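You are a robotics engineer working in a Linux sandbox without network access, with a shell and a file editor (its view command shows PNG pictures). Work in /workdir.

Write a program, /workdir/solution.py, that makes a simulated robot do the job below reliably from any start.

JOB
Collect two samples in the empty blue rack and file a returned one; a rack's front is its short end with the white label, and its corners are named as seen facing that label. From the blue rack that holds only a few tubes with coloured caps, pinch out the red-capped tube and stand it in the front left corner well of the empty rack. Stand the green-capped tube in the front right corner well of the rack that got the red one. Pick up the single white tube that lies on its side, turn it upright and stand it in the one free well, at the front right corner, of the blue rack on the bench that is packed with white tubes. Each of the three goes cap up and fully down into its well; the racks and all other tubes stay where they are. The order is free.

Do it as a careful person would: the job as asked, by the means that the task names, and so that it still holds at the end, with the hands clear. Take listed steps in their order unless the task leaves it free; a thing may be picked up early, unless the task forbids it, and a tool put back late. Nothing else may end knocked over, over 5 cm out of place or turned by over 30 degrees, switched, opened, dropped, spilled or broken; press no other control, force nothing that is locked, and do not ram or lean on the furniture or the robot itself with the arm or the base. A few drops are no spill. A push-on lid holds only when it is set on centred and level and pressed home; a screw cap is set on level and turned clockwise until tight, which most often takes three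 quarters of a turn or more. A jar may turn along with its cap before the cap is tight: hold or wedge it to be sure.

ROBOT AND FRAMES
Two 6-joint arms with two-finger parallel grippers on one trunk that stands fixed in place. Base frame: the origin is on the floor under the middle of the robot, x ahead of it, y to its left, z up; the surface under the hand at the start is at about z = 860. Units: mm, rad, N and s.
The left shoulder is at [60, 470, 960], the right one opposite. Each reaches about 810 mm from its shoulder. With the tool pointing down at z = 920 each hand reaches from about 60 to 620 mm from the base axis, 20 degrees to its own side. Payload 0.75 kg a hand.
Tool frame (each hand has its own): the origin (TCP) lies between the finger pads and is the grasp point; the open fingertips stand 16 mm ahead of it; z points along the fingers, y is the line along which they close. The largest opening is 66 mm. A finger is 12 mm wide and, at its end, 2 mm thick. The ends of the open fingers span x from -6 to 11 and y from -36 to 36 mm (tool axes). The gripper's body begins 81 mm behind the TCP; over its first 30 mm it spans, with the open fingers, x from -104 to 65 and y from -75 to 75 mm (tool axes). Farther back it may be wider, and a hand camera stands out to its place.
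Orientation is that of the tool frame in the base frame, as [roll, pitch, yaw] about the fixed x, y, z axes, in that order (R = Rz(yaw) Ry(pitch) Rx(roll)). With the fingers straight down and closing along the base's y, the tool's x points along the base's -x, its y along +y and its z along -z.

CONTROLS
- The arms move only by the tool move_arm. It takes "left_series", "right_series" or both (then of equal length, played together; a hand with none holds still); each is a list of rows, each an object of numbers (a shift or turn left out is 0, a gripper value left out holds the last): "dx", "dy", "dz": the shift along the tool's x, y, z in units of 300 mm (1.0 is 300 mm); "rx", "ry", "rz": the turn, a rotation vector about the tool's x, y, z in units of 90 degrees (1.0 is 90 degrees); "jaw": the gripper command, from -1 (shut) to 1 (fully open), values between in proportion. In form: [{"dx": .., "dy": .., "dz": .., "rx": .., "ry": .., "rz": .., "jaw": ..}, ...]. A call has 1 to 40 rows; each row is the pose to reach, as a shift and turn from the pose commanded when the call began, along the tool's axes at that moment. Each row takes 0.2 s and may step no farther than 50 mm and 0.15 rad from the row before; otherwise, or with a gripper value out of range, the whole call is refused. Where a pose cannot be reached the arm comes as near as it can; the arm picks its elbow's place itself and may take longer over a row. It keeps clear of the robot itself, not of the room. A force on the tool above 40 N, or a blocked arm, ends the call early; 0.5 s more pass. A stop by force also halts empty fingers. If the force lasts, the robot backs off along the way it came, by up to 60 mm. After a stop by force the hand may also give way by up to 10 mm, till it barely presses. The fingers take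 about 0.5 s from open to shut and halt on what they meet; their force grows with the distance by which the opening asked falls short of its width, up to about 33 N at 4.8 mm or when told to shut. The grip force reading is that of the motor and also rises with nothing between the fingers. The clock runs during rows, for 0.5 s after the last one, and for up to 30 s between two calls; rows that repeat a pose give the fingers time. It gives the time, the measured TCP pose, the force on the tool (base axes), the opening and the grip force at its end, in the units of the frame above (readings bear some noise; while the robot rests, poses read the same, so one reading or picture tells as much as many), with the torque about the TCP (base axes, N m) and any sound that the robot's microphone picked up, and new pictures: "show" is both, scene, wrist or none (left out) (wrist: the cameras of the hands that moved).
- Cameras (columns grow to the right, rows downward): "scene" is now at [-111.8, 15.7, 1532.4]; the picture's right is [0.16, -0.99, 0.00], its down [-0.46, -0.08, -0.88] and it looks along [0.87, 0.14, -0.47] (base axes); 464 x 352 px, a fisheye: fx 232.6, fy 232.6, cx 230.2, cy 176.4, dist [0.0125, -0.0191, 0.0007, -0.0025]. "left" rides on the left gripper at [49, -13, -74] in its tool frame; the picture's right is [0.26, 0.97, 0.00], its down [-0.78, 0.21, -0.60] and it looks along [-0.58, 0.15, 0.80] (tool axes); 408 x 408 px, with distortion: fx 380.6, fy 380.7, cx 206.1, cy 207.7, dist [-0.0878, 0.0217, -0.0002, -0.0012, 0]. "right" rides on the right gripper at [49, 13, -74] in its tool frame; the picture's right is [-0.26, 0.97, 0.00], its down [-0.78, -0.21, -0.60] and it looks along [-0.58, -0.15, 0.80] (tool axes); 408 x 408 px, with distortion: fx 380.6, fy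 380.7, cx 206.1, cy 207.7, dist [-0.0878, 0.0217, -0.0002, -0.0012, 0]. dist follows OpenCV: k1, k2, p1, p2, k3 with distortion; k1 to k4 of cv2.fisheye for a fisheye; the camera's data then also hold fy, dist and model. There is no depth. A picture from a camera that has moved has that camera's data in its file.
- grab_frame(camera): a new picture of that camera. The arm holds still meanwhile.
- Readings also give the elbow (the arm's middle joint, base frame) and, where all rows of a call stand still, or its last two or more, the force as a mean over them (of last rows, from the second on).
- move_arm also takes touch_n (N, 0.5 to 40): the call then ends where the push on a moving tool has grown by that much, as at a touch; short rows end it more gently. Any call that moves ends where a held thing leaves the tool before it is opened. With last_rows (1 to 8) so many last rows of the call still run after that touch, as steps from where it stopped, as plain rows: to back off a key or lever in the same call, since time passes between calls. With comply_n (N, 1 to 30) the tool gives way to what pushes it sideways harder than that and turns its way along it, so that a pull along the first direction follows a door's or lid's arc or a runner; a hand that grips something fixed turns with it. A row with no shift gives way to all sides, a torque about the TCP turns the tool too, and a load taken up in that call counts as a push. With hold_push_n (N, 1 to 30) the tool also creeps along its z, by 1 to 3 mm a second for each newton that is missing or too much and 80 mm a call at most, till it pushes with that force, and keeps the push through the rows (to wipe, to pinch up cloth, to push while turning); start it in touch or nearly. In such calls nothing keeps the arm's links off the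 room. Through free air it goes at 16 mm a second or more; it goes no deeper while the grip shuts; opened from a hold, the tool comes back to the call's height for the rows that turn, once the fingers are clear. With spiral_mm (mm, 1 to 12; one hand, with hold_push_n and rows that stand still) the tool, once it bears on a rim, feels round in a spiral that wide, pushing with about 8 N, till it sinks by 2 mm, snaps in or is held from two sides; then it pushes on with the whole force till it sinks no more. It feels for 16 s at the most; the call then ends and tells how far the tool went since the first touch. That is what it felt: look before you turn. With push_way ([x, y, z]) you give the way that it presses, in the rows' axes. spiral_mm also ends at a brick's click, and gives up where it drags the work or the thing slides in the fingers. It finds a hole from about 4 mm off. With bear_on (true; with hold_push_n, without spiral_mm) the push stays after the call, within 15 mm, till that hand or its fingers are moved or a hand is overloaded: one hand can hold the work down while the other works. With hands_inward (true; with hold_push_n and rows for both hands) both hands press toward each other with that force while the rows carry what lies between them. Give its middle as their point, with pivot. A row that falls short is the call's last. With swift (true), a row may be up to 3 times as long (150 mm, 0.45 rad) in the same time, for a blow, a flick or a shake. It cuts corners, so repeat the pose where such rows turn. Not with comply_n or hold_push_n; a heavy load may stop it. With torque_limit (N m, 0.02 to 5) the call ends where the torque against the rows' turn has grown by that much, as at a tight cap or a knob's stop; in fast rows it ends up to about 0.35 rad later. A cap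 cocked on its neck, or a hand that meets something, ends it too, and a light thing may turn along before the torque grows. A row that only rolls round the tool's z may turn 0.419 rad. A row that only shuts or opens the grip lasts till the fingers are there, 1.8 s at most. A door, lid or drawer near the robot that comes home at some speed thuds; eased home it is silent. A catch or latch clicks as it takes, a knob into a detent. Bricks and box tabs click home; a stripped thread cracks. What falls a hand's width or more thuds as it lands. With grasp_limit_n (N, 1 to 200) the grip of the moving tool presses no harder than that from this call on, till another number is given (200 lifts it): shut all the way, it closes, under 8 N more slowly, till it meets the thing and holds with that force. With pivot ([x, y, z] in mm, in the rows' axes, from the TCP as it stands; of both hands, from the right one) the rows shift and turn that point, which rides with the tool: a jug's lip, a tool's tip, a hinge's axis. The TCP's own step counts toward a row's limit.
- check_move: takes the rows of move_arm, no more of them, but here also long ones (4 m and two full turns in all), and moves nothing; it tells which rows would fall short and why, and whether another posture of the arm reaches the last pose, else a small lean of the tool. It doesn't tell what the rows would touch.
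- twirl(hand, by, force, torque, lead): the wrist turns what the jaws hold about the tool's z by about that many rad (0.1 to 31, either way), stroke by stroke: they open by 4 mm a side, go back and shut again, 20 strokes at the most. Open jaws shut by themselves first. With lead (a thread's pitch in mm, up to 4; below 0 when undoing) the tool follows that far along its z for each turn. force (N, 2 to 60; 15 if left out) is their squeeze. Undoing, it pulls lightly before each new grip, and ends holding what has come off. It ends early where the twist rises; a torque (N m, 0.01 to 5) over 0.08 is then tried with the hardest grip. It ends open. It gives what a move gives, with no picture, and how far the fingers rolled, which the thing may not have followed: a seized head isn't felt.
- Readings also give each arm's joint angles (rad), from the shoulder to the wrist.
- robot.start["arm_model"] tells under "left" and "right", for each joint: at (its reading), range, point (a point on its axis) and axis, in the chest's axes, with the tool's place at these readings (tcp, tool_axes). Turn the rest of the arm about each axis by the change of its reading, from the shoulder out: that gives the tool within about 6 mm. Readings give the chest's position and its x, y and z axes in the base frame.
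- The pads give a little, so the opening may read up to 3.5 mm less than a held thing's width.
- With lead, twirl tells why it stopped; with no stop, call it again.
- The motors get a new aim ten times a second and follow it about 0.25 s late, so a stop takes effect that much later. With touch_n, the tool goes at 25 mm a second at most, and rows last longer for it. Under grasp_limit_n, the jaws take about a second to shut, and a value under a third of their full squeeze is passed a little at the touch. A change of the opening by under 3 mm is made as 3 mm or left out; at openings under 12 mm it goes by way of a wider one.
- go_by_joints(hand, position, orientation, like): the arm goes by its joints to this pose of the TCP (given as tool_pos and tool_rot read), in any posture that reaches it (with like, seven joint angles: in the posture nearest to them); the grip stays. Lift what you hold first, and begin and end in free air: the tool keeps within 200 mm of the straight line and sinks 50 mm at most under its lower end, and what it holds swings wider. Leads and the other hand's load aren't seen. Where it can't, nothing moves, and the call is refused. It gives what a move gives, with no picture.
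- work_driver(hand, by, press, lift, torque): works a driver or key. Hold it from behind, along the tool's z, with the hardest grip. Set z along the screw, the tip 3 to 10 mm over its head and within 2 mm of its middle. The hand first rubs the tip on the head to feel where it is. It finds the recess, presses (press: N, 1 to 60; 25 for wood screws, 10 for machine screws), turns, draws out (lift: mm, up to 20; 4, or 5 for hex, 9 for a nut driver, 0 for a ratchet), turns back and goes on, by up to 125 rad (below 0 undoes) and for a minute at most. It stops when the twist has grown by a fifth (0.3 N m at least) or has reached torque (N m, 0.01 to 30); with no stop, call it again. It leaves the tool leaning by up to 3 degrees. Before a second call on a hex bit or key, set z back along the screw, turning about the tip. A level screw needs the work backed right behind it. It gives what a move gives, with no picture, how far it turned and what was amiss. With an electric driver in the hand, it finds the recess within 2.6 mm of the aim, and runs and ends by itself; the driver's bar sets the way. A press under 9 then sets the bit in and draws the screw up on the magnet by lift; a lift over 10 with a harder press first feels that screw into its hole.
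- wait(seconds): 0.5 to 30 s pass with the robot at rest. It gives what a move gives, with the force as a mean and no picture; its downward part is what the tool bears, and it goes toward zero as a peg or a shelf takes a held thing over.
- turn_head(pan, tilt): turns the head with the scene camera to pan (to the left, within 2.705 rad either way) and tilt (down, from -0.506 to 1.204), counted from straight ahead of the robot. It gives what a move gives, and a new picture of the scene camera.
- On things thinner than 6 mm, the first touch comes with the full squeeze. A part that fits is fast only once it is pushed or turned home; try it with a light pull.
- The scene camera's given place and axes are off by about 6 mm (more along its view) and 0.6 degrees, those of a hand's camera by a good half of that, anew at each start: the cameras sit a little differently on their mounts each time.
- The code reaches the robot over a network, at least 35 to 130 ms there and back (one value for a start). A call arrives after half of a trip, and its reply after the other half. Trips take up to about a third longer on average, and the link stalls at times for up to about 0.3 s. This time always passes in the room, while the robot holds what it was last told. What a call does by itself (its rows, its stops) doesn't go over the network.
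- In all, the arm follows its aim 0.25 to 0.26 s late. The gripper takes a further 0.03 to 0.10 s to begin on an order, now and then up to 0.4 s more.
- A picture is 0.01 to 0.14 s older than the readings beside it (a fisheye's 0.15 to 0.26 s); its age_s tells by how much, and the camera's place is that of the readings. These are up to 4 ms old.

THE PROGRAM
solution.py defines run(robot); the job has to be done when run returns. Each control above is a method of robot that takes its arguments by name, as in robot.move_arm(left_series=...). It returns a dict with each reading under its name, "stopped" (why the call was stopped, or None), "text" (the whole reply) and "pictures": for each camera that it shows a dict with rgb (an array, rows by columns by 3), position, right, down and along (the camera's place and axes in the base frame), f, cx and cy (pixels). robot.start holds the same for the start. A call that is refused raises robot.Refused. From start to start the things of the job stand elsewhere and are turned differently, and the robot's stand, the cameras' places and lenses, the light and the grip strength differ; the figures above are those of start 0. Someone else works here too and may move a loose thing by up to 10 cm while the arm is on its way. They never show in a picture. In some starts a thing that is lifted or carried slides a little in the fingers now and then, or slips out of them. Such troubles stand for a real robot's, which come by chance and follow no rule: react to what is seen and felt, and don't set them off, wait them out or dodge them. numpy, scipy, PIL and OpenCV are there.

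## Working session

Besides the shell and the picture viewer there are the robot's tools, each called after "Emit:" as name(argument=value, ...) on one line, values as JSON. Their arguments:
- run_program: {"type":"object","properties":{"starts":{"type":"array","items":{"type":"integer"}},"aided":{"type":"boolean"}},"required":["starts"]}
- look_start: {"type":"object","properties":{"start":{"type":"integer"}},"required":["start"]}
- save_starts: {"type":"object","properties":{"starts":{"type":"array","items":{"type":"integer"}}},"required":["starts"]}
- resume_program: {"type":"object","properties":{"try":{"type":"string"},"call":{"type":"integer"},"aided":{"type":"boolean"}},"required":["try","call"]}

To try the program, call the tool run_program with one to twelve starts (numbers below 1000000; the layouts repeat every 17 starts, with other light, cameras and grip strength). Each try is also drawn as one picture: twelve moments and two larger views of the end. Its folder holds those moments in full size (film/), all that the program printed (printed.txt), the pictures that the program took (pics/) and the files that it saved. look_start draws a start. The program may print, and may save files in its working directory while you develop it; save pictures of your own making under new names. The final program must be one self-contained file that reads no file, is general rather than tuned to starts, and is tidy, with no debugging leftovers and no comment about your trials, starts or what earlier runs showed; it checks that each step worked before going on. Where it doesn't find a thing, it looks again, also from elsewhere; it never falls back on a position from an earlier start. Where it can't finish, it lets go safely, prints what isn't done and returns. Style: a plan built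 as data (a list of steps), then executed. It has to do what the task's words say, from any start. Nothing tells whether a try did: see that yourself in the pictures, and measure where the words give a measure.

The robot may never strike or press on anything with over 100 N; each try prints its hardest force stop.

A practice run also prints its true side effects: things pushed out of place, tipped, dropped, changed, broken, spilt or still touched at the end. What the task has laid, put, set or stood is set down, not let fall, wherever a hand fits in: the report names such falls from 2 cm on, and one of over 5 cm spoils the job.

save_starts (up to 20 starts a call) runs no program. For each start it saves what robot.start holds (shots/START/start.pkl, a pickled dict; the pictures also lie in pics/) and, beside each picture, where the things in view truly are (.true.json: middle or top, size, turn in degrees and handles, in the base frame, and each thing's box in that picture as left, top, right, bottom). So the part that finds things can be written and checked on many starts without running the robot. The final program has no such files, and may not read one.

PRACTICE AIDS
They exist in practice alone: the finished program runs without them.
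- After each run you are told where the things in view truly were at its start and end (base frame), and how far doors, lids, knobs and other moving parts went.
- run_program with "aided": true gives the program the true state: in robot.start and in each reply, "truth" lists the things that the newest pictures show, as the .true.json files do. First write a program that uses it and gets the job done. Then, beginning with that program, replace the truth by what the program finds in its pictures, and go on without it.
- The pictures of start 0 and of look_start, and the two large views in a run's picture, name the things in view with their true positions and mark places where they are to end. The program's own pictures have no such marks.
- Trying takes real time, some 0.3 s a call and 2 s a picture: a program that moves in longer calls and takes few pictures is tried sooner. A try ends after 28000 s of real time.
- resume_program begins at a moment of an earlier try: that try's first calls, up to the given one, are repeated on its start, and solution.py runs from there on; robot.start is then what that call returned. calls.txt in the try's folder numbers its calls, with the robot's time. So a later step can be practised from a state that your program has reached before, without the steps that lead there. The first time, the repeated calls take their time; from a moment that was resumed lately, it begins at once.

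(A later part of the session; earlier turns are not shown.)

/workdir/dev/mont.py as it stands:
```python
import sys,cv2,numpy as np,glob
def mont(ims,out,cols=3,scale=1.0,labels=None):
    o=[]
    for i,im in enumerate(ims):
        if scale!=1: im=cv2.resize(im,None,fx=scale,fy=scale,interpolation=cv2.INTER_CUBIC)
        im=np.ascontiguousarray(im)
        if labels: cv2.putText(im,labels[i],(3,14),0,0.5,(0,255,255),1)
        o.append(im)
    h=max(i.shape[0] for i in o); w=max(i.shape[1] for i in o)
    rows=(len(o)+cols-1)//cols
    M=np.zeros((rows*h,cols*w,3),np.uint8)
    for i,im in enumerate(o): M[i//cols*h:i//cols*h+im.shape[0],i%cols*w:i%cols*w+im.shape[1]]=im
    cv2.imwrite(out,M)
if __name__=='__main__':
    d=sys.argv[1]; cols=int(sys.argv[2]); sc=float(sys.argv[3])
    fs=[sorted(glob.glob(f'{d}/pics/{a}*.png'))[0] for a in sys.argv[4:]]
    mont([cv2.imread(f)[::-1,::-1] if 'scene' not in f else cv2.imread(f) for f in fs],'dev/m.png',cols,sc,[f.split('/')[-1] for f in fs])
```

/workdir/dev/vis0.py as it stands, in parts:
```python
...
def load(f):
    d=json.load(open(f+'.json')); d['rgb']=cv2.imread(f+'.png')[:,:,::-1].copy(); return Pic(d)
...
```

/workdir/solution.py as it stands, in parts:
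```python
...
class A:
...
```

View /workdir/dev/m.png

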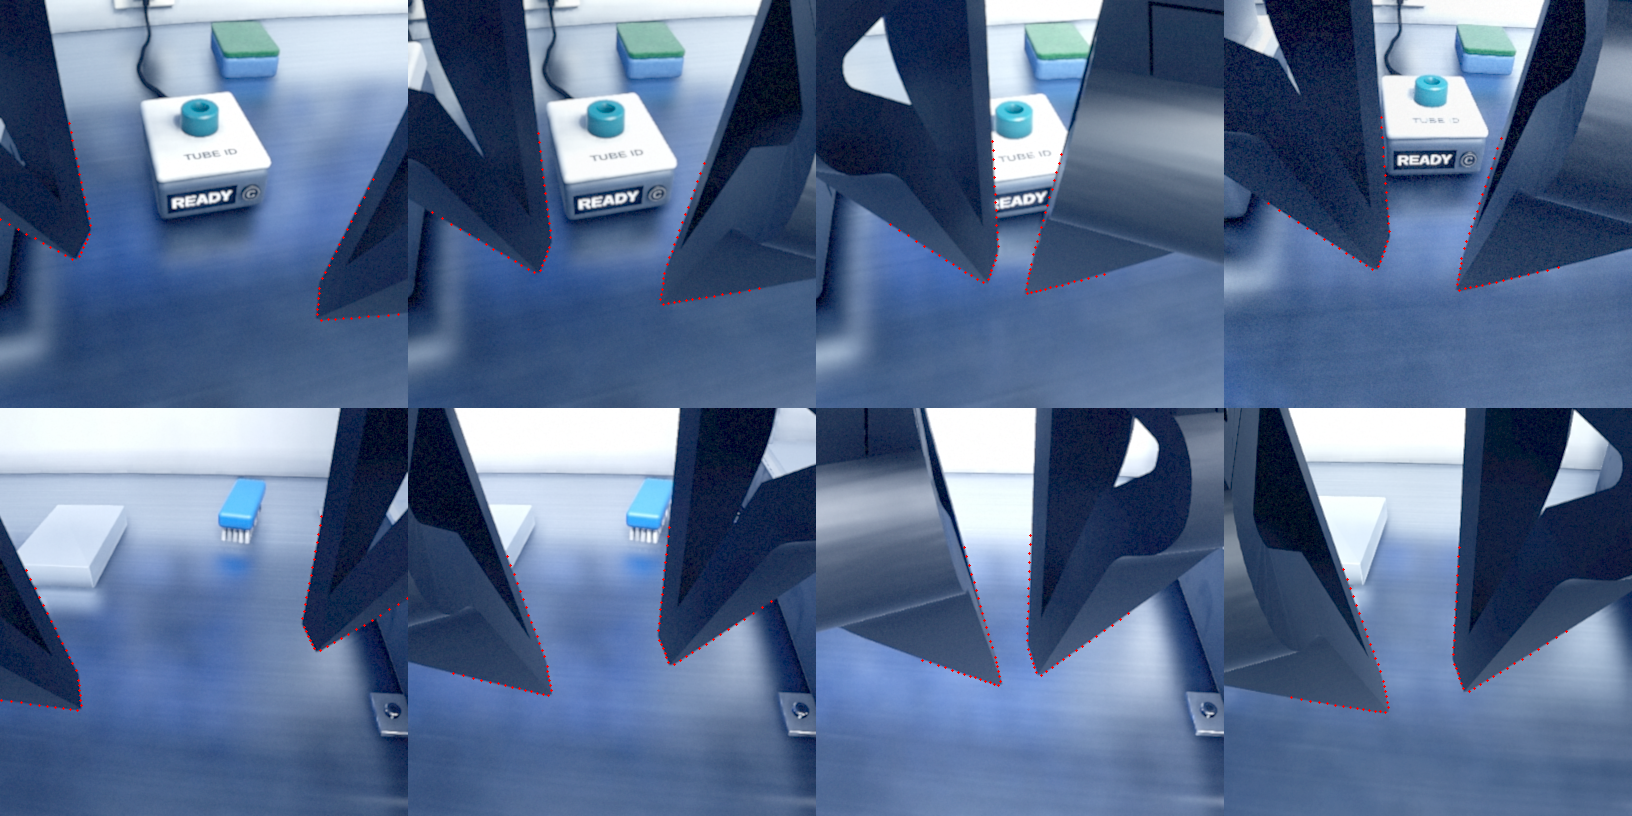

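```bash
cd /workdir; mkdir -p src
cat > src/a_geom.py <<'E'
"""Moves the red and the green sample tube into the empty rack and files the lying white tube in the packed rack.

The racks' regular wells tell each hand camera exactly where it is. A tube in the fingers is measured by both
hand cameras together and is then lowered in short, corrected steps. Lengths are in mm, angles in rad.
"""
from dataclasses import dataclass, field
from itertools import product

import cv2
import numpy as np
from scipy.ndimage import map_coordinates
from scipy.optimize import least_squares, minimize
from scipy.spatial import cKDTree
from scipy.spatial.transform import Rotation

BENCH_Z = 860.0
RACK_HEIGHT = 25.0
RACK_Z = BENCH_Z + RACK_HEIGHT
PITCH = 9.0
COLUMNS, ROWS = 8, 12
WELL_DEPTH = 23.0
TUBE_LENGTH = 42.0
TUBE_RADIUS = 3.7
CAP_Z = TUBE_LENGTH - WELL_DEPTH
FRONT_LEFT, FRONT_RIGHT = (0, 0), (COLUMNS - 1, 0)

FULL_OPENING = 66.0
FINGERTIP = np.array([4.0, 0.0, 16.0])
FINGER_OUTLINE = np.array([[-12.97, 3.25, -17.0], [-1.06, -0.13, 15.45], [8.98, 0.17, 16.74], [15.01, 16.86, -17.0]])
UP = np.array([0.0, 0.0, 1.0])


class Trouble(Exception):
    """A step did not work out."""


# ---------------------------------------------------------------- geometry

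def turn(vector):
    return Rotation.from_rotvec(vector).as_matrix()


def turn_vector(matrix):
    return Rotation.from_matrix(matrix).as_rotvec()


def pose(rotation=None, position=(0, 0, 0)):
    result = np.eye(4)
    if rotation is not None:
        result[:3, :3] = rotation
    result[:3, 3] = position
    return result


def inverse(frame):
    return pose(frame[:3, :3].T, -frame[:3, :3].T @ frame[:3, 3])


def carry(frame, points):
    return np.asarray(points, float) @ frame[:3, :3].T + frame[:3, 3]


def shifted(frame, shift):
    return pose(frame[:3, :3], frame[:3, 3] + shift)


def nudged(frame, step, about):
    """The frame after a shift (step[:3]) and a turn (step[3:]) about a point."""
    rotation = turn(step[3:])
    return pose(rotation, about - rotation @ about + step[:3]) @ frame


def difference(frame, other, about):
    """The step that nudges other into frame."""
    change = frame @ inverse(other)
    return np.r_[carry(change, about) - about, turn_vector(change[:3, :3])]


def level(x, y, z, yaw):
    return pose(turn(UP * yaw), (x, y, z))


def heading(vector):
    return float(np.arctan2(vector[1], vector[0]))


def wrapped(angle):
    return (angle + np.pi) % (2 * np.pi) - np.pi


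def unit(vector):
    return vector / np.linalg.norm(vector, axis=-1, keepdims=True)


def leaning(azimuth, lean):
    """Tool axes with the fingers down, leaning toward the azimuth, which is also where the camera looks."""
    return turn(UP * azimuth) @ turn([0, -lean, 0]) @ np.diag([-1.0, 1.0, -1.0])


def placed(rotation, tool_point, position):
    """The tool pose that puts a point of the tool at a position."""
    return pose(rotation, position - rotation @ tool_point)


def well_centre(well, height=0.0):
    """In a rack's frame: x to the right, y from front to back, z up from the middle of its top."""
    return np.array([(well[0] - (COLUMNS - 1) / 2) * PITCH, (well[1] - (ROWS - 1) / 2) * PITCH, height])


E
cat > src/b_vision.py <<'E'
# ---------------------------------------------------------------- pictures

class Picture:
    """A hand camera's picture, with the arm's readings at that moment."""

    def __init__(self, data, reading, joints, opening):
        self.rgb = np.asarray(data["rgb"], np.float32)
        self.grey = cv2.cvtColor(self.rgb, cv2.COLOR_RGB2GRAY)
        self.matrix = np.array([[data["f"], 0, data["cx"]], [0, data.get("fy", data["f"]), data["cy"]], [0, 0, 1]])
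        self.dist = np.array(data.get("dist", np.zeros(5)), float)
        axes = Rotation.from_matrix(np.array([data["right"], data["down"], data["along"]], float).T).as_matrix()
        self.given_mount = inverse(reading) @ pose(axes, data["position"])
        self.reading, self.joints, self.opening = reading, joints, opening

    def project(self, camera, points):
        local = carry(inverse(camera), points)
        depth = np.maximum(local[..., 2], 1e-3)
        x, y = np.clip(local[..., 0] / depth, -2, 2), np.clip(local[..., 1] / depth, -2, 2)
        k1, k2, p1, p2, k3 = self.dist
        r2 = np.minimum(x * x + y * y, 1.5)
        gain = 1 + r2 * (k1 + r2 * (k2 + r2 * k3))
        bent = np.stack([x * gain + 2 * p1 * x * y + p2 * (r2 + 2 * x * x),
                         y * gain + p1 * (r2 + 2 * y * y) + 2 * p2 * x * y], -1)
        return bent * np.diag(self.matrix)[:2] + self.matrix[:2, 2]

    def inside(self, pixels, margin=1):
        return ((pixels > margin) & (pixels < np.array(self.grey.shape[::-1]) - 1 - margin)).all(-1)

    def rays(self, camera, pixels):
        flat = cv2.undistortPoints(np.asarray(pixels, float).reshape(-1, 1, 2), self.matrix, self.dist)[:, 0]
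        return unit(np.c_[flat, np.ones(len(flat))] @ camera[:3, :3].T)

    def on_plane(self, camera, pixels, height):
        rays = self.rays(camera, pixels)
        return camera[:3, 3] + rays * ((height - camera[2, 3]) / np.minimum(rays[:, 2:], -0.05))

    def plan(self, camera, box, grain, height, image=None):
        """The picture as seen from straight above on a level plane, and where that is inside the picture."""
        x, y = np.meshgrid(np.arange(box[0], box[1] + 1e-6, grain), np.arange(box[2], box[3] + 1e-6, grain))
        pixels = self.project(camera, np.stack([x, y, np.full_like(x, height)], -1)).astype(np.float32)
        image = self.grey if image is None else image
        return cv2.remap(image, pixels[..., 0], pixels[..., 1], cv2.INTER_LINEAR), self.inside(pixels)


def sample(image, pixels):
    """Grey or colour values at the pixels; NaN outside the picture."""
    if image.ndim == 3:
        return np.stack([sample(image[..., k], pixels) for k in range(3)], -1)
    return map_coordinates(image, [pixels[..., 1], pixels[..., 0]], order=1, cval=np.nan)


def blurred(image, sigma):
    return cv2.GaussianBlur(image, (0, 0), sigma)


def softened(residuals, scale):
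    """Residuals whose squares grow only slowly beyond the scale, so that outliers count little."""
    return np.sign(residuals) * scale * np.sqrt(np.log1p((residuals / scale) ** 2))


# ---------------------------------------------------------------- the camera's seat on the gripper

def finger_edges(picture, mount):
    """Pixels along the outlines of both fingertips, with the outward normals there."""
    points, ways, sides = [], [], []
    for side in (-1, 1):
        corners = (FINGER_OUTLINE + [0, picture.opening / 2, 0]) * [1, side, 1]
        for start, end, count in zip(corners, corners[1:], (14, 7, 14)):
            points.append(start + np.linspace(0.1, 0.9, count)[:, None] * (end - start))
            ways.append(np.tile(end - start, (count, 1)))
            sides += [side] * count
    points, ways = np.vstack(points), np.vstack(ways)
    pixels = picture.project(mount, points)
    along = unit(picture.project(mount, points + 0.01 * ways) - pixels)
    return pixels, np.array(sides)[:, None] * np.c_[along[:, 1], -along[:, 0]]


def fit_mount(pictures):
    """The camera's true pose in the tool frame, from the dark fingers' outlines at several openings."""
    given = pictures[0].given_mount
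    greys = [blurred(picture.rgb.mean(2), 0.8) for picture in pictures]
    logs = [np.log(blurred(grey, 1.2) + 8) for grey in greys]

    def mount(step):
        return nudged(given, step, given[:3, 3])

    def contrast(shift):
        total = 0.0
        for picture, image in zip(pictures, logs):
            pixels, normals = finger_edges(picture, shifted(given, given[:3, :3] @ shift))
            step = sample(image, pixels + 3 * normals) - sample(image, pixels - 3 * normals)
            total += np.nansum(np.clip(step, -0.3, 0.3))
        return total

    span = np.arange(-9, 9.1, 1.5)
    shift = np.array(max(product(span, span, (-7, -3.5, 0, 3.5, 7)), key=contrast))
    shift = minimize(lambda s: -contrast(s), shift, method="Nelder-Mead",
                     options=dict(xatol=0.1, fatol=0.1, initial_simplex=shift + np.vstack([np.zeros(3), np.eye(3)]))).x
    step = np.r_[given[:3, :3] @ shift, 0, 0, 0]
    for reach in (4.0, 2.5, 2.0):
        offsets = np.arange(-reach, reach + 0.01, 0.2)
        found = []
        for picture, grey in zip(pictures, greys):
            pixels, normals = finger_edges(picture, mount(step))
            across = pixels[:, None] + offsets[:, None] * normals[:, None]
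            slope = np.nan_to_num(sample(grey, across + normals[:, None]) - sample(grey, across - normals[:, None]))
            best = slope.argmax(1)
            found.append((pixels + offsets[best, None] * normals,
                          (slope.max(1) > 3) & (best > 0) & (best < len(offsets) - 1)))

        def residuals(step):
            errors = []
            for picture, (edge, seen) in zip(pictures, found):
                pixels, normals = finger_edges(picture, mount(step))
                errors.append(((pixels - edge) * normals).sum(1) * seen / 0.6)
            return np.r_[softened(np.concatenate(errors), 1.0), step[:3] / 3, step[3:] / 0.004]

        step = least_squares(residuals, step, x_scale=[1] * 3 + [0.01] * 3, method="lm").x
    return mount(step), float(np.mean([seen.mean() for _, seen in found]))


# ---------------------------------------------------------------- racks in pictures

@dataclass
class Sighting:
    """A rack in a picture: the camera's pose in the rack's frame."""
    picture: Picture
    camera: np.ndarray
    marks: int
    margin: float


def correlate(image, template):
    border = len(template) // 2
    padded = cv2.copyMakeBorder(image, border, border, border, border, cv2.BORDER_REPLICATE)
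    return cv2.matchTemplate(padded, template.astype(np.float32), cv2.TM_CCOEFF_NORMED)


def mark_scores(picture, camera, box, grain, packed):
    """How much each point of a plan view looks like a cap's socket (packed rack) or a crossing of well walls."""
    plan, valid = picture.plan(camera, box, grain, CAP_Z if packed else 0.0)
    plan = blurred(plan, 0.3 / grain)
    half = int(round(3.6 / grain))
    x, y = np.meshgrid(*[np.arange(-half, half + 1) * grain] * 2)
    if packed:
        radius = np.hypot(x, y)
        scores = correlate(plan, np.clip((radius - 1.3) / 0.9, 0, 1) * np.clip((5 - radius) / 2, 0.3, 1))
    else:
        wall, kernel = np.exp(-x * x / 0.7), np.ones((1, int(2.8 / grain) | 1), np.uint8)
        along = correlate(cv2.morphologyEx(plan, cv2.MORPH_TOPHAT, kernel), wall)
        across = correlate(cv2.morphologyEx(plan, cv2.MORPH_TOPHAT, kernel.T), wall.T)
        scores = np.sqrt(np.maximum(along, 0) * np.maximum(across, 0))
    whole = cv2.erode(valid.astype(np.uint8), np.ones((2 * half - 1,) * 2, np.uint8), borderValue=0) > 0
    return scores * whole


def find_marks(picture, camera, box, grain, packed):
    scores = mark_scores(picture, camera, box, grain, packed)
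    peaks = cv2.dilate(scores, np.ones((int(5 / grain) | 1,) * 2, np.uint8))
    r, c = np.nonzero((scores > (0.5 if packed else 0.42)) & (scores >= peaks))
    top = scores[r, c]

    def vertex(before, after):
        return 0.5 * (after - before) / (2 * top - before - after + 1e-9)

    x = box[0] + (c + vertex(scores[r, c - 1], scores[r, c + 1])) * grain
    y = box[2] + (r + vertex(scores[r - 1, c], scores[r + 1, c])) * grain
    return np.c_[x, y], top


def grow_lattices(points, scores, least, seeds=25):
    """Groups of points that lie on a nearly square lattice of the wells' pitch, as (points, lattice indices)."""
    if len(points) < least:
        return []
    tree, used, lattices = cKDTree(points), np.zeros(len(points), bool), []
    sites = np.array(list(product(range(-12, 13), repeat=2)), float)
    for seed in np.argsort(-scores):
        arms = points - points[seed]
        lengths = np.linalg.norm(arms, axis=1)
        near = np.nonzero(np.abs(lengths / PITCH - 1.02) < 0.22)[0]
        pairs = [(scores[a] + scores[b], a, b) for a in near for b in near
                 if arms[a, 0] * arms[b, 1] - arms[a, 1] * arms[b, 0] > 0.97 * lengths[a] * lengths[b]]
        if used[seed] or not pairs:
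            continue
        members, indices = np.array([seed, *max(pairs)[1:]]), np.array([[0, 0], [1, 0], [0, 1.0]])
        for reach in (1.6, 2.3, 3.2, 4.5, 6.5, 9, 14):
            trial = sites[np.linalg.norm(sites, axis=1) <= reach]
            wide = len(members) >= 14 and np.ptp(indices, axis=0).min() >= 3
            warp = cv2.findHomography(indices, points[members])[0] if wide else None
            if warp is None:
                affine = np.linalg.lstsq(np.c_[indices, np.ones(len(indices))], points[members], rcond=None)[0]
                expected = np.c_[trial, np.ones(len(trial))] @ affine
            else:
                expected = cv2.perspectiveTransform(trial[None], warp)[0]
            gaps, nearest = tree.query(expected)
            if (gaps < 1.2).sum() < 3:
                break
            members, indices = nearest[gaps < 1.2], trial[gaps < 1.2]
        linked = (np.abs(indices[:, None] - indices).max(-1) == 1).sum(1) >= 2
        used[members] = True
        if linked.sum() >= least and np.ptp(indices[linked], axis=0).min() >= 1:
            lattices.append((points[members[linked]], indices[linked]))
        seeds -= 1
        if not seeds:
            break
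    return sorted(lattices, key=lambda lattice: -len(lattice[0]))


def lattice_yaw(points, indices):
    affine = np.linalg.lstsq(np.c_[indices, np.ones(len(indices))], points, rcond=None)[0]
    return heading(affine[0] + [affine[1, 1], -affine[1, 0]])


def resect(picture, camera, seen, true, height, tilt_spread):
    """The camera pose at which the marks seen at these plan positions come to lie at their true ones."""
    pixels = picture.project(camera, np.c_[seen, np.full(len(seen), height)])
    points = np.c_[true, np.full(len(true), height)]
    middle = points.mean(0)

    def residuals(step):
        errors = (picture.project(nudged(camera, step, middle), points) - pixels).ravel() / 0.3
        return np.r_[softened(errors, 1.5), step[:3] / 30, step[3:5] / tilt_spread, step[5] / 0.2]

    start = np.r_[(true - seen).mean(0), 0, 0, 0, 0]
    return nudged(camera, least_squares(residuals, start, x_scale=[1] * 3 + [0.01] * 3, method="lm").x, middle)


def extent_scores(picture, camera, packed, reach):
    """How well the rack's extent fits the picture if it is moved by whole wells, up to reach each way."""
    grain, per_cell = 0.5, 18
    columns, rows = COLUMNS + 2 * reach, ROWS + 2 * reach
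    box = (-columns * PITCH / 2, columns * PITCH / 2 - grain, -rows * PITCH / 2, rows * PITCH / 2 - grain)
    height = CAP_Z if packed else 0.0
    light, valid = picture.plan(camera, box, grain, height, picture.rgb.max(2))
    light = light * valid

    def evidence(strength, brightness):
        typical = max(np.median(np.sort(strength.ravel())[-12:]), 0.05)
        lit = brightness > 0.4 * np.median(brightness[strength > 0.6 * typical].tolist() or [255])
        return (np.clip(strength / (0.6 * typical), 0, 1) - 0.55) * lit

    def window_sums(values, shape):
        return cv2.matchTemplate(values.astype(np.float32), np.ones(shape, np.float32), cv2.TM_CCORR)

    if packed:
        scores = cv2.dilate(mark_scores(picture, camera, box, grain, True), np.ones((3, 3), np.uint8))
        centres = np.s_[per_cell // 2::per_cell, per_cell // 2::per_cell]
        return 2 * window_sums(evidence(scores[centres] - 0.3, cv2.blur(light, (13, 13))[centres]), (ROWS, COLUMNS))
    plan = picture.plan(camera, box, grain, height)[0]
    total = 0
    for flip, shape in ((False, (ROWS, COLUMNS - 1)), (True, (COLUMNS, ROWS - 1))):
        grey, bright, whole = (cv2.blur(image.T.copy() if flip else image, (1, 11))[per_cell // 2::per_cell]
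                               for image in (plan, light, valid.astype(np.float32)))
        lines = np.arange(per_cell, grey.shape[1], per_cell)
        crest = np.maximum.reduce([grey[:, lines + k] for k in (-1, 0, 1)])
        ridge = (crest - np.maximum(grey[:, lines - 4], grey[:, lines + 4])) / (crest + 20)
        seen = np.minimum(whole[:, lines - 4], whole[:, lines + 4]) > 0.99
        sums = window_sums(evidence(ridge * seen, bright[:, lines] * seen), shape)
        total = total + (sums.T if flip else sums)
    return total


def settle_rack(picture, camera, lattice, packed, trust, tilt_spread, any_way=False):
    """Refines a lattice into a Sighting. The camera's pose is in a frame that lies roughly along the lattice;
    trust tells how much it is believed that the rack lies at that frame's origin."""
    points, indices = lattice
    height, phase = (CAP_Z, PITCH / 2) if packed else (0.0, 0.0)
    quarter = np.round(lattice_yaw(points, indices) / (np.pi / 2)) * np.pi / 2
    true = np.round(indices @ turn(UP * quarter)[:2, :2].T) * PITCH + phase
    true += PITCH * np.round((points - true).mean(0) / PITCH)
    expected = -(points - true).mean(0)
    camera = resect(picture, camera, points, true, height, tilt_spread)
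    reach, options = 7, []
    steps = np.arange(-reach, reach + 1) * PITCH
    for yaw in (0, np.pi / 2) if any_way else (0,):
        turned = level(0, 0, 0, yaw) @ camera
        scores = extent_scores(picture, turned, packed, reach)
        scores -= trust * np.hypot(steps - expected[0], (steps - expected[1])[:, None]) / PITCH
        for flat in np.argsort(-scores.ravel())[:2]:
            row, column = np.unravel_index(flat, scores.shape)
            options.append((scores[row, column], shifted(turned, [-steps[column], -steps[row], 0])))
    options.sort(key=lambda option: -option[0])
    camera, half = options[0][1], np.array([COLUMNS, ROWS]) * PITCH / 2
    for _ in range(2):
        seen, _ = find_marks(picture, camera, (-half[0] - 2, half[0] + 2, -half[1] - 2, half[1] + 2), 0.3, packed)
        true = np.round((seen - phase) / PITCH) * PITCH + phase
        good = (np.linalg.norm(seen - true, axis=1) < 0.9) & (np.abs(true) < half - 1).all(1)
        if good.sum() < 5:
            return None
        camera = resect(picture, camera, seen[good], true[good], height, tilt_spread)
    return Sighting(picture, camera, int(good.sum()), float(options[0][0] - options[1][0]))


def whiteness(picture, camera, points, height):
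    """Red over blue around these plan positions: high on white tubes, low on a blue rack."""
    around = np.concatenate([points + offset for offset in ((2.6, 0), (-2.6, 0), (0, 2.6), (0, -2.6))])
    colour = np.nanmean(sample(picture.rgb, picture.project(camera, np.c_[around, np.full(len(around), height)])), 0)
    return colour[0] / (colour[2] + 1)


def lattices_of_kind(picture, camera, box, grain, packed, least):
    lattices = grow_lattices(*find_marks(picture, camera, box, grain, packed), least)
    return [lattice for lattice in lattices
            if (whiteness(picture, camera, lattice[0], CAP_Z if packed else 0.0) > 0.52) == packed]


def track_rack(picture, camera, packed, trust=1.0, tilt_spread=0.05):
    """Finds a rack near where it is expected; camera is the expected pose in the rack's frame."""
    for lattice in lattices_of_kind(picture, camera, (-55, 55, -72, 72), 0.4, packed, 6)[:2]:
        if abs(wrapped(4 * lattice_yaw(*lattice))) < 1.2:
            return settle_rack(picture, camera, lattice, packed, trust, tilt_spread)
    return None


def search_racks(picture, camera):
    """All racks that a picture shows, as (packed, Sighting), not yet told front from back."""
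    size = np.array(picture.grey.shape[::-1]) - 1.0
    middle = picture.on_plane(camera, [size / 2], RACK_Z)[0]
    reach = float(np.clip(0.8 * np.linalg.norm(middle - camera[:3, 3]), 100, 270))
    candidates = []
    for packed, yaw in [(True, 0.0)] + [(False, k * np.pi / 12) for k in range(6)]:
        frame = level(*middle, yaw)
        for points, indices in lattices_of_kind(picture, inverse(frame) @ camera, (-reach, reach) * 2, 0.6, packed, 14):
            own = level(*points.mean(0), 0, lattice_yaw(points, indices))
            local = carry(inverse(own), np.c_[points, np.zeros(len(points))])[:, :2]
            candidates.append((packed, frame @ own, (local, indices)))
    found, taken = [], []
    for packed, frame, lattice in sorted(candidates, key=lambda candidate: -len(candidate[2][0])):
        if all(np.linalg.norm(frame[:2, 3] - other) > 60 for other in taken):
            taken.append(frame[:2, 3])
            sighting = settle_rack(picture, inverse(frame) @ camera, lattice, packed, 0.05, 0.05, any_way=True)
            if sighting and sighting.marks >= 14:
                found.append((packed, sighting))
    return found


E
cat > dev/util.py <<'E'
import sys,os,json,pickle,glob,time
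sys.path.insert(0,'/workdir/dev')
from mont import mont
for f in sorted(glob.glob('/workdir/src/[a-y]_*.py')): exec(compile(open(f).read(),f,'exec'))
np.set_printoptions(suppress=True,precision=2,linewidth=200)
def mkpic(r,side):
    M=pose(Rotation.from_euler('xyz',r[side+'_tool_rot']).as_matrix(),r[side+'_tool_pos'])
    return Picture(r['pictures'][side],M,np.delete(r[side+'_joint angles'],2),r[side+'_width'])
def bgr(p,gamma=1): return np.ascontiguousarray((255*(p.rgb[:,:,::-1]/255)**gamma).astype(np.uint8))
def draw_rack(a,p,cam,col=(0,255,0),h=0):
    P=p.project(cam,np.array([[-36,-54,h],[36,-54,h],[36,54,h],[-36,54,h]]))
    cv2.polylines(a,[np.round(P*8).astype(np.int32)],True,col,1,cv2.LINE_AA,3); cv2.line(a,tuple(P[0].astype(int)),tuple(P[1].astype(int)),(0,0,255),1)
def true_racks(s):
    th={t['name']:t for t in json.load(open(f'/workdir/shots/{s%17}/pics/000_scene.true.json'))['things']}
    a=np.array(th['empty rack well a1']['top'][:2]);h=np.array(th['empty rack well h1']['top'][:2]);u=unit(h-a);c=(a+h)/2+49.5*np.array([-u[1],u[0]])
    f=np.array(th['full rack well h1']['top'][:2])+[49.5,31.5]; f=np.round((f-[370,-170])/50)*50+[370,-170]
    return dict(empty=level(*c,885,np.radians(th['empty rack well a1']['yaw'])),packed=level(*f,885,-np.pi/2),source=level(*(f+[150,170]),885,-np.pi/2))
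E
cat > dev/t8.py <<'E'
exec(open('/workdir/dev/util.py').read())
ims=[]
for s in range(0,37):
    st=pickle.load(open(f'shots/{s}/start.pkl','rb')); TR=true_racks(s); out=[]
    for side in('left','right'):
        p=mkpic(st,side); cam=p.reading@p.given_mount; t0=time.time(); F=search_racks(p,cam); a=bgr(p)
        for packed,g in F:
            W=cam@inverse(g.camera); n=min(TR,key=lambda k:np.linalg.norm(TR[k][:2,3]-W[:2,3]))
            out.append(f'{side[0]}:{n[:3]}{"" if packed==(n=="packed") else "!!"} n{g.marks} m{g.margin:.0f} d{np.linalg.norm(TR[n][:2,3]-W[:2,3]):.0f} y{np.degrees(wrapped(2*(heading(W[:,0])-heading(TR[n][:,0]))))/2:.0f}')
            draw_rack(a,p,g.camera,h=19*packed)
        ims.append(a[::-1,::-1])
    print(s,out,round(time.time()-t0,1))
mont(ims[:20],'dev/m.png',5,0.8)
E
python3 dev/t8.py
```

```text
0 ['l:emp n18 m0 d38 y89', 'r:pac n95 m14 d16 y-0', 'r:sou n38 m1 d9 y-0', 'r:emp n31 m0 d32 y90'] 0.6
1 ['r:pac n95 m14 d12 y-3'] 0.8
2 ['r:pac n95 m14 d7 y0', 'r:emp n46 m3 d9 y1', 'r:sou n29 m2 d14 y0'] 1.0
3 ['l:emp n15 m0 d8 y-2', 'r:pac n92 m11 d19 y-1', 'r:sou n24 m2 d22 y-1'] 0.7
4 ['l:sou n33 m1 d12 y-1', 'l:emp n15 m1 d4 y-2', 'r:pac n64 m0 d18 y0'] 0.7
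5 ['l:emp n55 m0 d9 y1', 'l:sou n14 m1 d9 y0', 'r:pac n95 m14 d22 y1', 'r:emp n47 m5 d22 y1', 'r:sou n39 m0 d13 y1', 'r:sou n16 m1 d239 y89'] 1.1
6 ['l:sou n69 m8 d9 y-2', 'l:emp n59 m12 d9 y-2', 'r:pac n87 m1 d10 y-1'] 0.8
7 ['l:emp n22 m0 d20 y-1', 'l:sou n16 m1 d16 y-1', 'r:pac n95 m6 d19 y2', 'r:emp n14 m0 d40 y-89'] 0.8
8 ['l:sou n56 m0 d20 y3', 'l:emp n43 m2 d9 y3', 'r:pac n89 m10 d9 y-0', 'r:sou n59 m0 d9 y0', 'r:emp n40 m10 d10 y-0'] 1.0
9 ['r:pac n95 m14 d10 y-3', 'r:sou n41 m0 d18 y-3', 'r:sou n47 m1 d15 y-3'] 1.2
10 ['l:emp n64 m6 d11 y-3', 'l:sou n49 m1 d27 y-3', 'r:pac n94 m14 d15 y-2', 'r:sou n60 m1 d21 y-2', 'r:emp n53 m3 d16 y-2'] 1.4
11 ['r:pac n95 m13 d8 y-1'] 0.8
12 ['r:pac n76 m1 d22 y-1'] 0.6
13 ['l:emp n49 m4 d14 y-0', 'l:sou n55 m2 d4 y-0', 'r:pac n95 m5 d8 y-3', 'r:sou n51 m2 d15 y-3'] 0.9
14 ['r:pac n94 m13 d9 y-1', 'r:sou n66 m5 d13 y-1', 'r:emp n22 m6 d13 y-1'] 1.1
15 ['r:pac n95 m14 d3 y0'] 0.8
16 ['l:sou n16 m0 d31 y-2', 'l:emp n23 m0 d12 y-3', 'r:pac n95 m6 d11 y-1', 'r:sou n21 m0 d6 y-1'] 0.7
17 ['l:sou n50 m1 d14 y-0', 'l:emp n30 m4 d7 y-1', 'r:pac n64 m5 d23 y-1', 'r:sou n64 m7 d25 y-0', 'r:emp n41 m8 d23 y-1'] 0.9
18 ['r:pac n95 m10 d10 y-3'] 0.7
19 ['l:sou n62 m3 d16 y2', 'l:emp n60 m7 d10 y2', 'r:pac n95 m5 d8 y-0'] 0.7
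20 ['l:sou n67 m4 d7 y-3', 'l:emp n44 m9 d4 y-3', 'r:pac n94 m13 d21 y-1'] 1.0
21 ['r:pac n95 m14 d15 y0'] 0.8
22 ['r:pac n95 m14 d16 y0', 'r:sou n67 m3 d15 y0', 'r:emp n27 m0 d21 y-89', 'r:sou n15 m0 d198 y-89'] 1.2
23 ['r:pac n92 m2 d3 y-1'] 0.8
24 ['l:emp n60 m10 d27 y-1', 'l:sou n57 m1 d15 y-1', 'r:pac n95 m9 d16 y2', 'r:emp n15 m0 d13 y2'] 0.7
25 ['l:sou n64 m6 d24 y2', 'l:emp n46 m7 d15 y2', 'r:pac n84 m7 d7 y1', 'r:sou n65 m2 d7 y0', 'r:emp n40 m7 d9 y0'] 0.9
26 ['r:pac n95 m14 d6 y-3', 'r:sou n38 m0 d9 y-2'] 0.9
27 ['l:emp n60 m5 d9 y-3', 'l:sou n37 m1 d25 y-3', 'r:pac n95 m14 d13 y-2'] 0.7
28 ['r:pac n95 m14 d12 y-2', 'r:sou n30 m1 d19 y-2'] 1.1
29 ['l:emp n62 m6 d10 y1', 'l:sou n54 m1 d8 y0', 'r:pac n95 m5 d17 y-1'] 0.8
30 ['l:emp n44 m1 d20 y-0', 'l:sou n29 m2 d11 y0', 'r:pac n93 m13 d10 y-3', 'r:sou n55 m0 d17 y-3'] 0.9
31 ['l:emp n23 m2 d4 y4', 'r:pac n95 m14 d9 y-1', 'r:sou n29 m1 d13 y-1', 'r:pac!! n14 m1 d46 y-10'] 1.0
32 ['l:sou n26 m1 d11 y1', 'r:pac n95 m14 d6 y1', 'r:emp n20 m0 d5 y1'] 1.0
33 ['r:pac n95 m5 d9 y-2'] 0.6
34 ['l:emp n30 m3 d7 y-2', 'l:sou n17 m2 d16 y-1', 'r:pac n95 m14 d18 y0', 'r:emp n21 m0 d43 y90'] 0.8
35 ['r:pac n95 m14 d10 y-2', 'r:sou n32 m1 d8 y-2', 'r:emp n34 m1 d7 y-2'] 1.2
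36 ['l:emp n18 m0 d13 y2', 'r:pac n95 m14 d14 y1', 'r:emp n35 m2 d16 y1', 'r:sou n16 m1 d33 y90'] 1.0
```

View /workdir/dev/m.png

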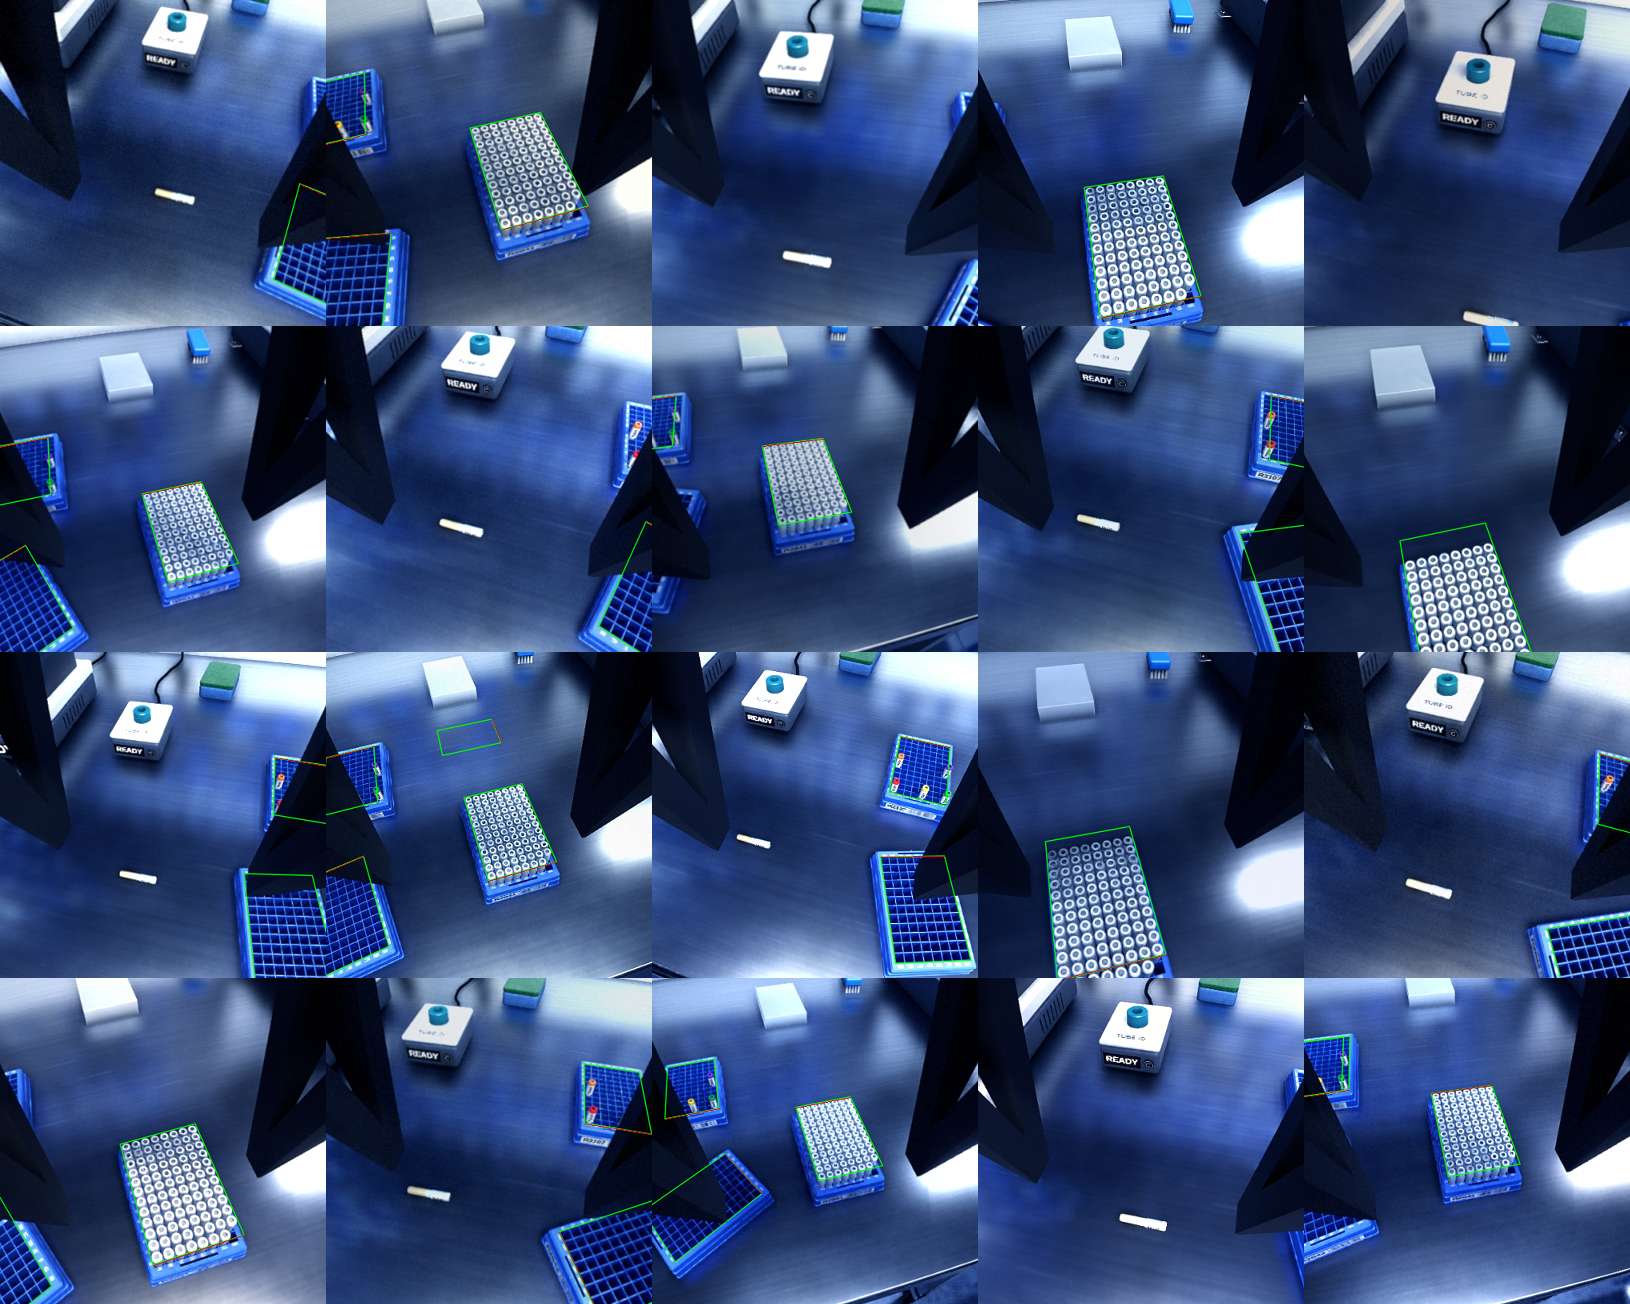

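```bash
cd /workdir; ls; ls dev src runs; cat src/a_geom.py
```

```text
dev
pics
runs
shots
solution.py
src
start0
dev:
base.py
e1.py
e2.py
e3.py
e4.py
e5.py
fing.pkl
fing.py
fing2.pkl
fing2.py
kin0.py
lat0.py
m.png
m0_0.png
m0_1.png
m1.png
m1_0.png
m1_1.png
m2_0.png
m2_1.png
mont.py
survey.py
sweep.pkl
t1.py
t2.py
t3.py
t4.py
t5.py
t6.py
t7.py
t8.py
util.py
vis0.py

runs:
002_start1
003_start0
004_start0
005_start0
006_start0
008_start1
008_start2
008_start3
008_start4
008_start5
008_start6

src:
a_geom.py
b_vision.py
"""Moves the red and the green sample tube into the empty rack and files the lying white tube in the packed rack.

The racks' regular wells tell each hand camera exactly where it is. A tube in the fingers is measured by both
hand cameras together and is then lowered in short, corrected steps. Lengths are in mm, angles in rad.
"""
from dataclasses import dataclass, field
from itertools import product

import cv2
import numpy as np
from scipy.ndimage import map_coordinates
from scipy.optimize import least_squares, minimize
from scipy.spatial import cKDTree
from scipy.spatial.transform import Rotation

BENCH_Z = 860.0
RACK_HEIGHT = 25.0
RACK_Z = BENCH_Z + RACK_HEIGHT
PITCH = 9.0
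COLUMNS, ROWS = 8, 12
WELL_DEPTH = 23.0
TUBE_LENGTH = 42.0
TUBE_RADIUS = 3.7
CAP_Z = TUBE_LENGTH - WELL_DEPTH
FRONT_LEFT, FRONT_RIGHT = (0, 0), (COLUMNS - 1, 0)

FULL_OPENING = 66.0
FINGERTIP = np.array([4.0, 0.0, 16.0])
FINGER_OUTLINE = np.array([[-12.97, 3.25, -17.0], [-1.06, -0.13, 15.45], [8.98, 0.17, 16.74], [15.01, 16.86, -17.0]])
UP = np.array([0.0, 0.0, 1.0])


class Trouble(Exception):
    """A step did not work out."""


# ---------------------------------------------------------------- geometry

def turn(vector):
    return Rotation.from_rotvec(vector).as_matrix()


def turn_vector(matrix):
    return Rotation.from_matrix(matrix).as_rotvec()


def pose(rotation=None, position=(0, 0, 0)):
    result = np.eye(4)
    if rotation is not None:
        result[:3, :3] = rotation
    result[:3, 3] = position
    return result


def inverse(frame):
    return pose(frame[:3, :3].T, -frame[:3, :3].T @ frame[:3, 3])


def carry(frame, points):
    return np.asarray(points, float) @ frame[:3, :3].T + frame[:3, 3]


def shifted(frame, shift):
    return pose(frame[:3, :3], frame[:3, 3] + shift)


def nudged(frame, step, about):
    """The frame after a shift (step[:3]) and a turn (step[3:]) about a point."""
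    rotation = turn(step[3:])
    return pose(rotation, about - rotation @ about + step[:3]) @ frame


def difference(frame, other, about):
    """The step that nudges other into frame."""
    change = frame @ inverse(other)
    return np.r_[carry(change, about) - about, turn_vector(change[:3, :3])]


def level(x, y, z, yaw):
    return pose(turn(UP * yaw), (x, y, z))


def heading(vector):
    return float(np.arctan2(vector[1], vector[0]))


def wrapped(angle):
    return (angle + np.pi) % (2 * np.pi) - np.pi


def unit(vector):
    return vector / np.linalg.norm(vector, axis=-1, keepdims=True)


def leaning(azimuth, lean):
    """Tool axes with the fingers down, leaning toward the azimuth, which is also where the camera looks."""
    return turn(UP * azimuth) @ turn([0, -lean, 0]) @ np.diag([-1.0, 1.0, -1.0])


def placed(rotation, tool_point, position):
    """The tool pose that puts a point of the tool at a position."""
    return pose(rotation, position - rotation @ tool_point)


def well_centre(well, height=0.0):
    """In a rack's frame: x to the right, y from front to back, z up from the middle of its top."""
    return np.array([(well[0] - (COLUMNS - 1) / 2) * PITCH, (well[1] - (ROWS - 1) / 2) * PITCH, height])
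```

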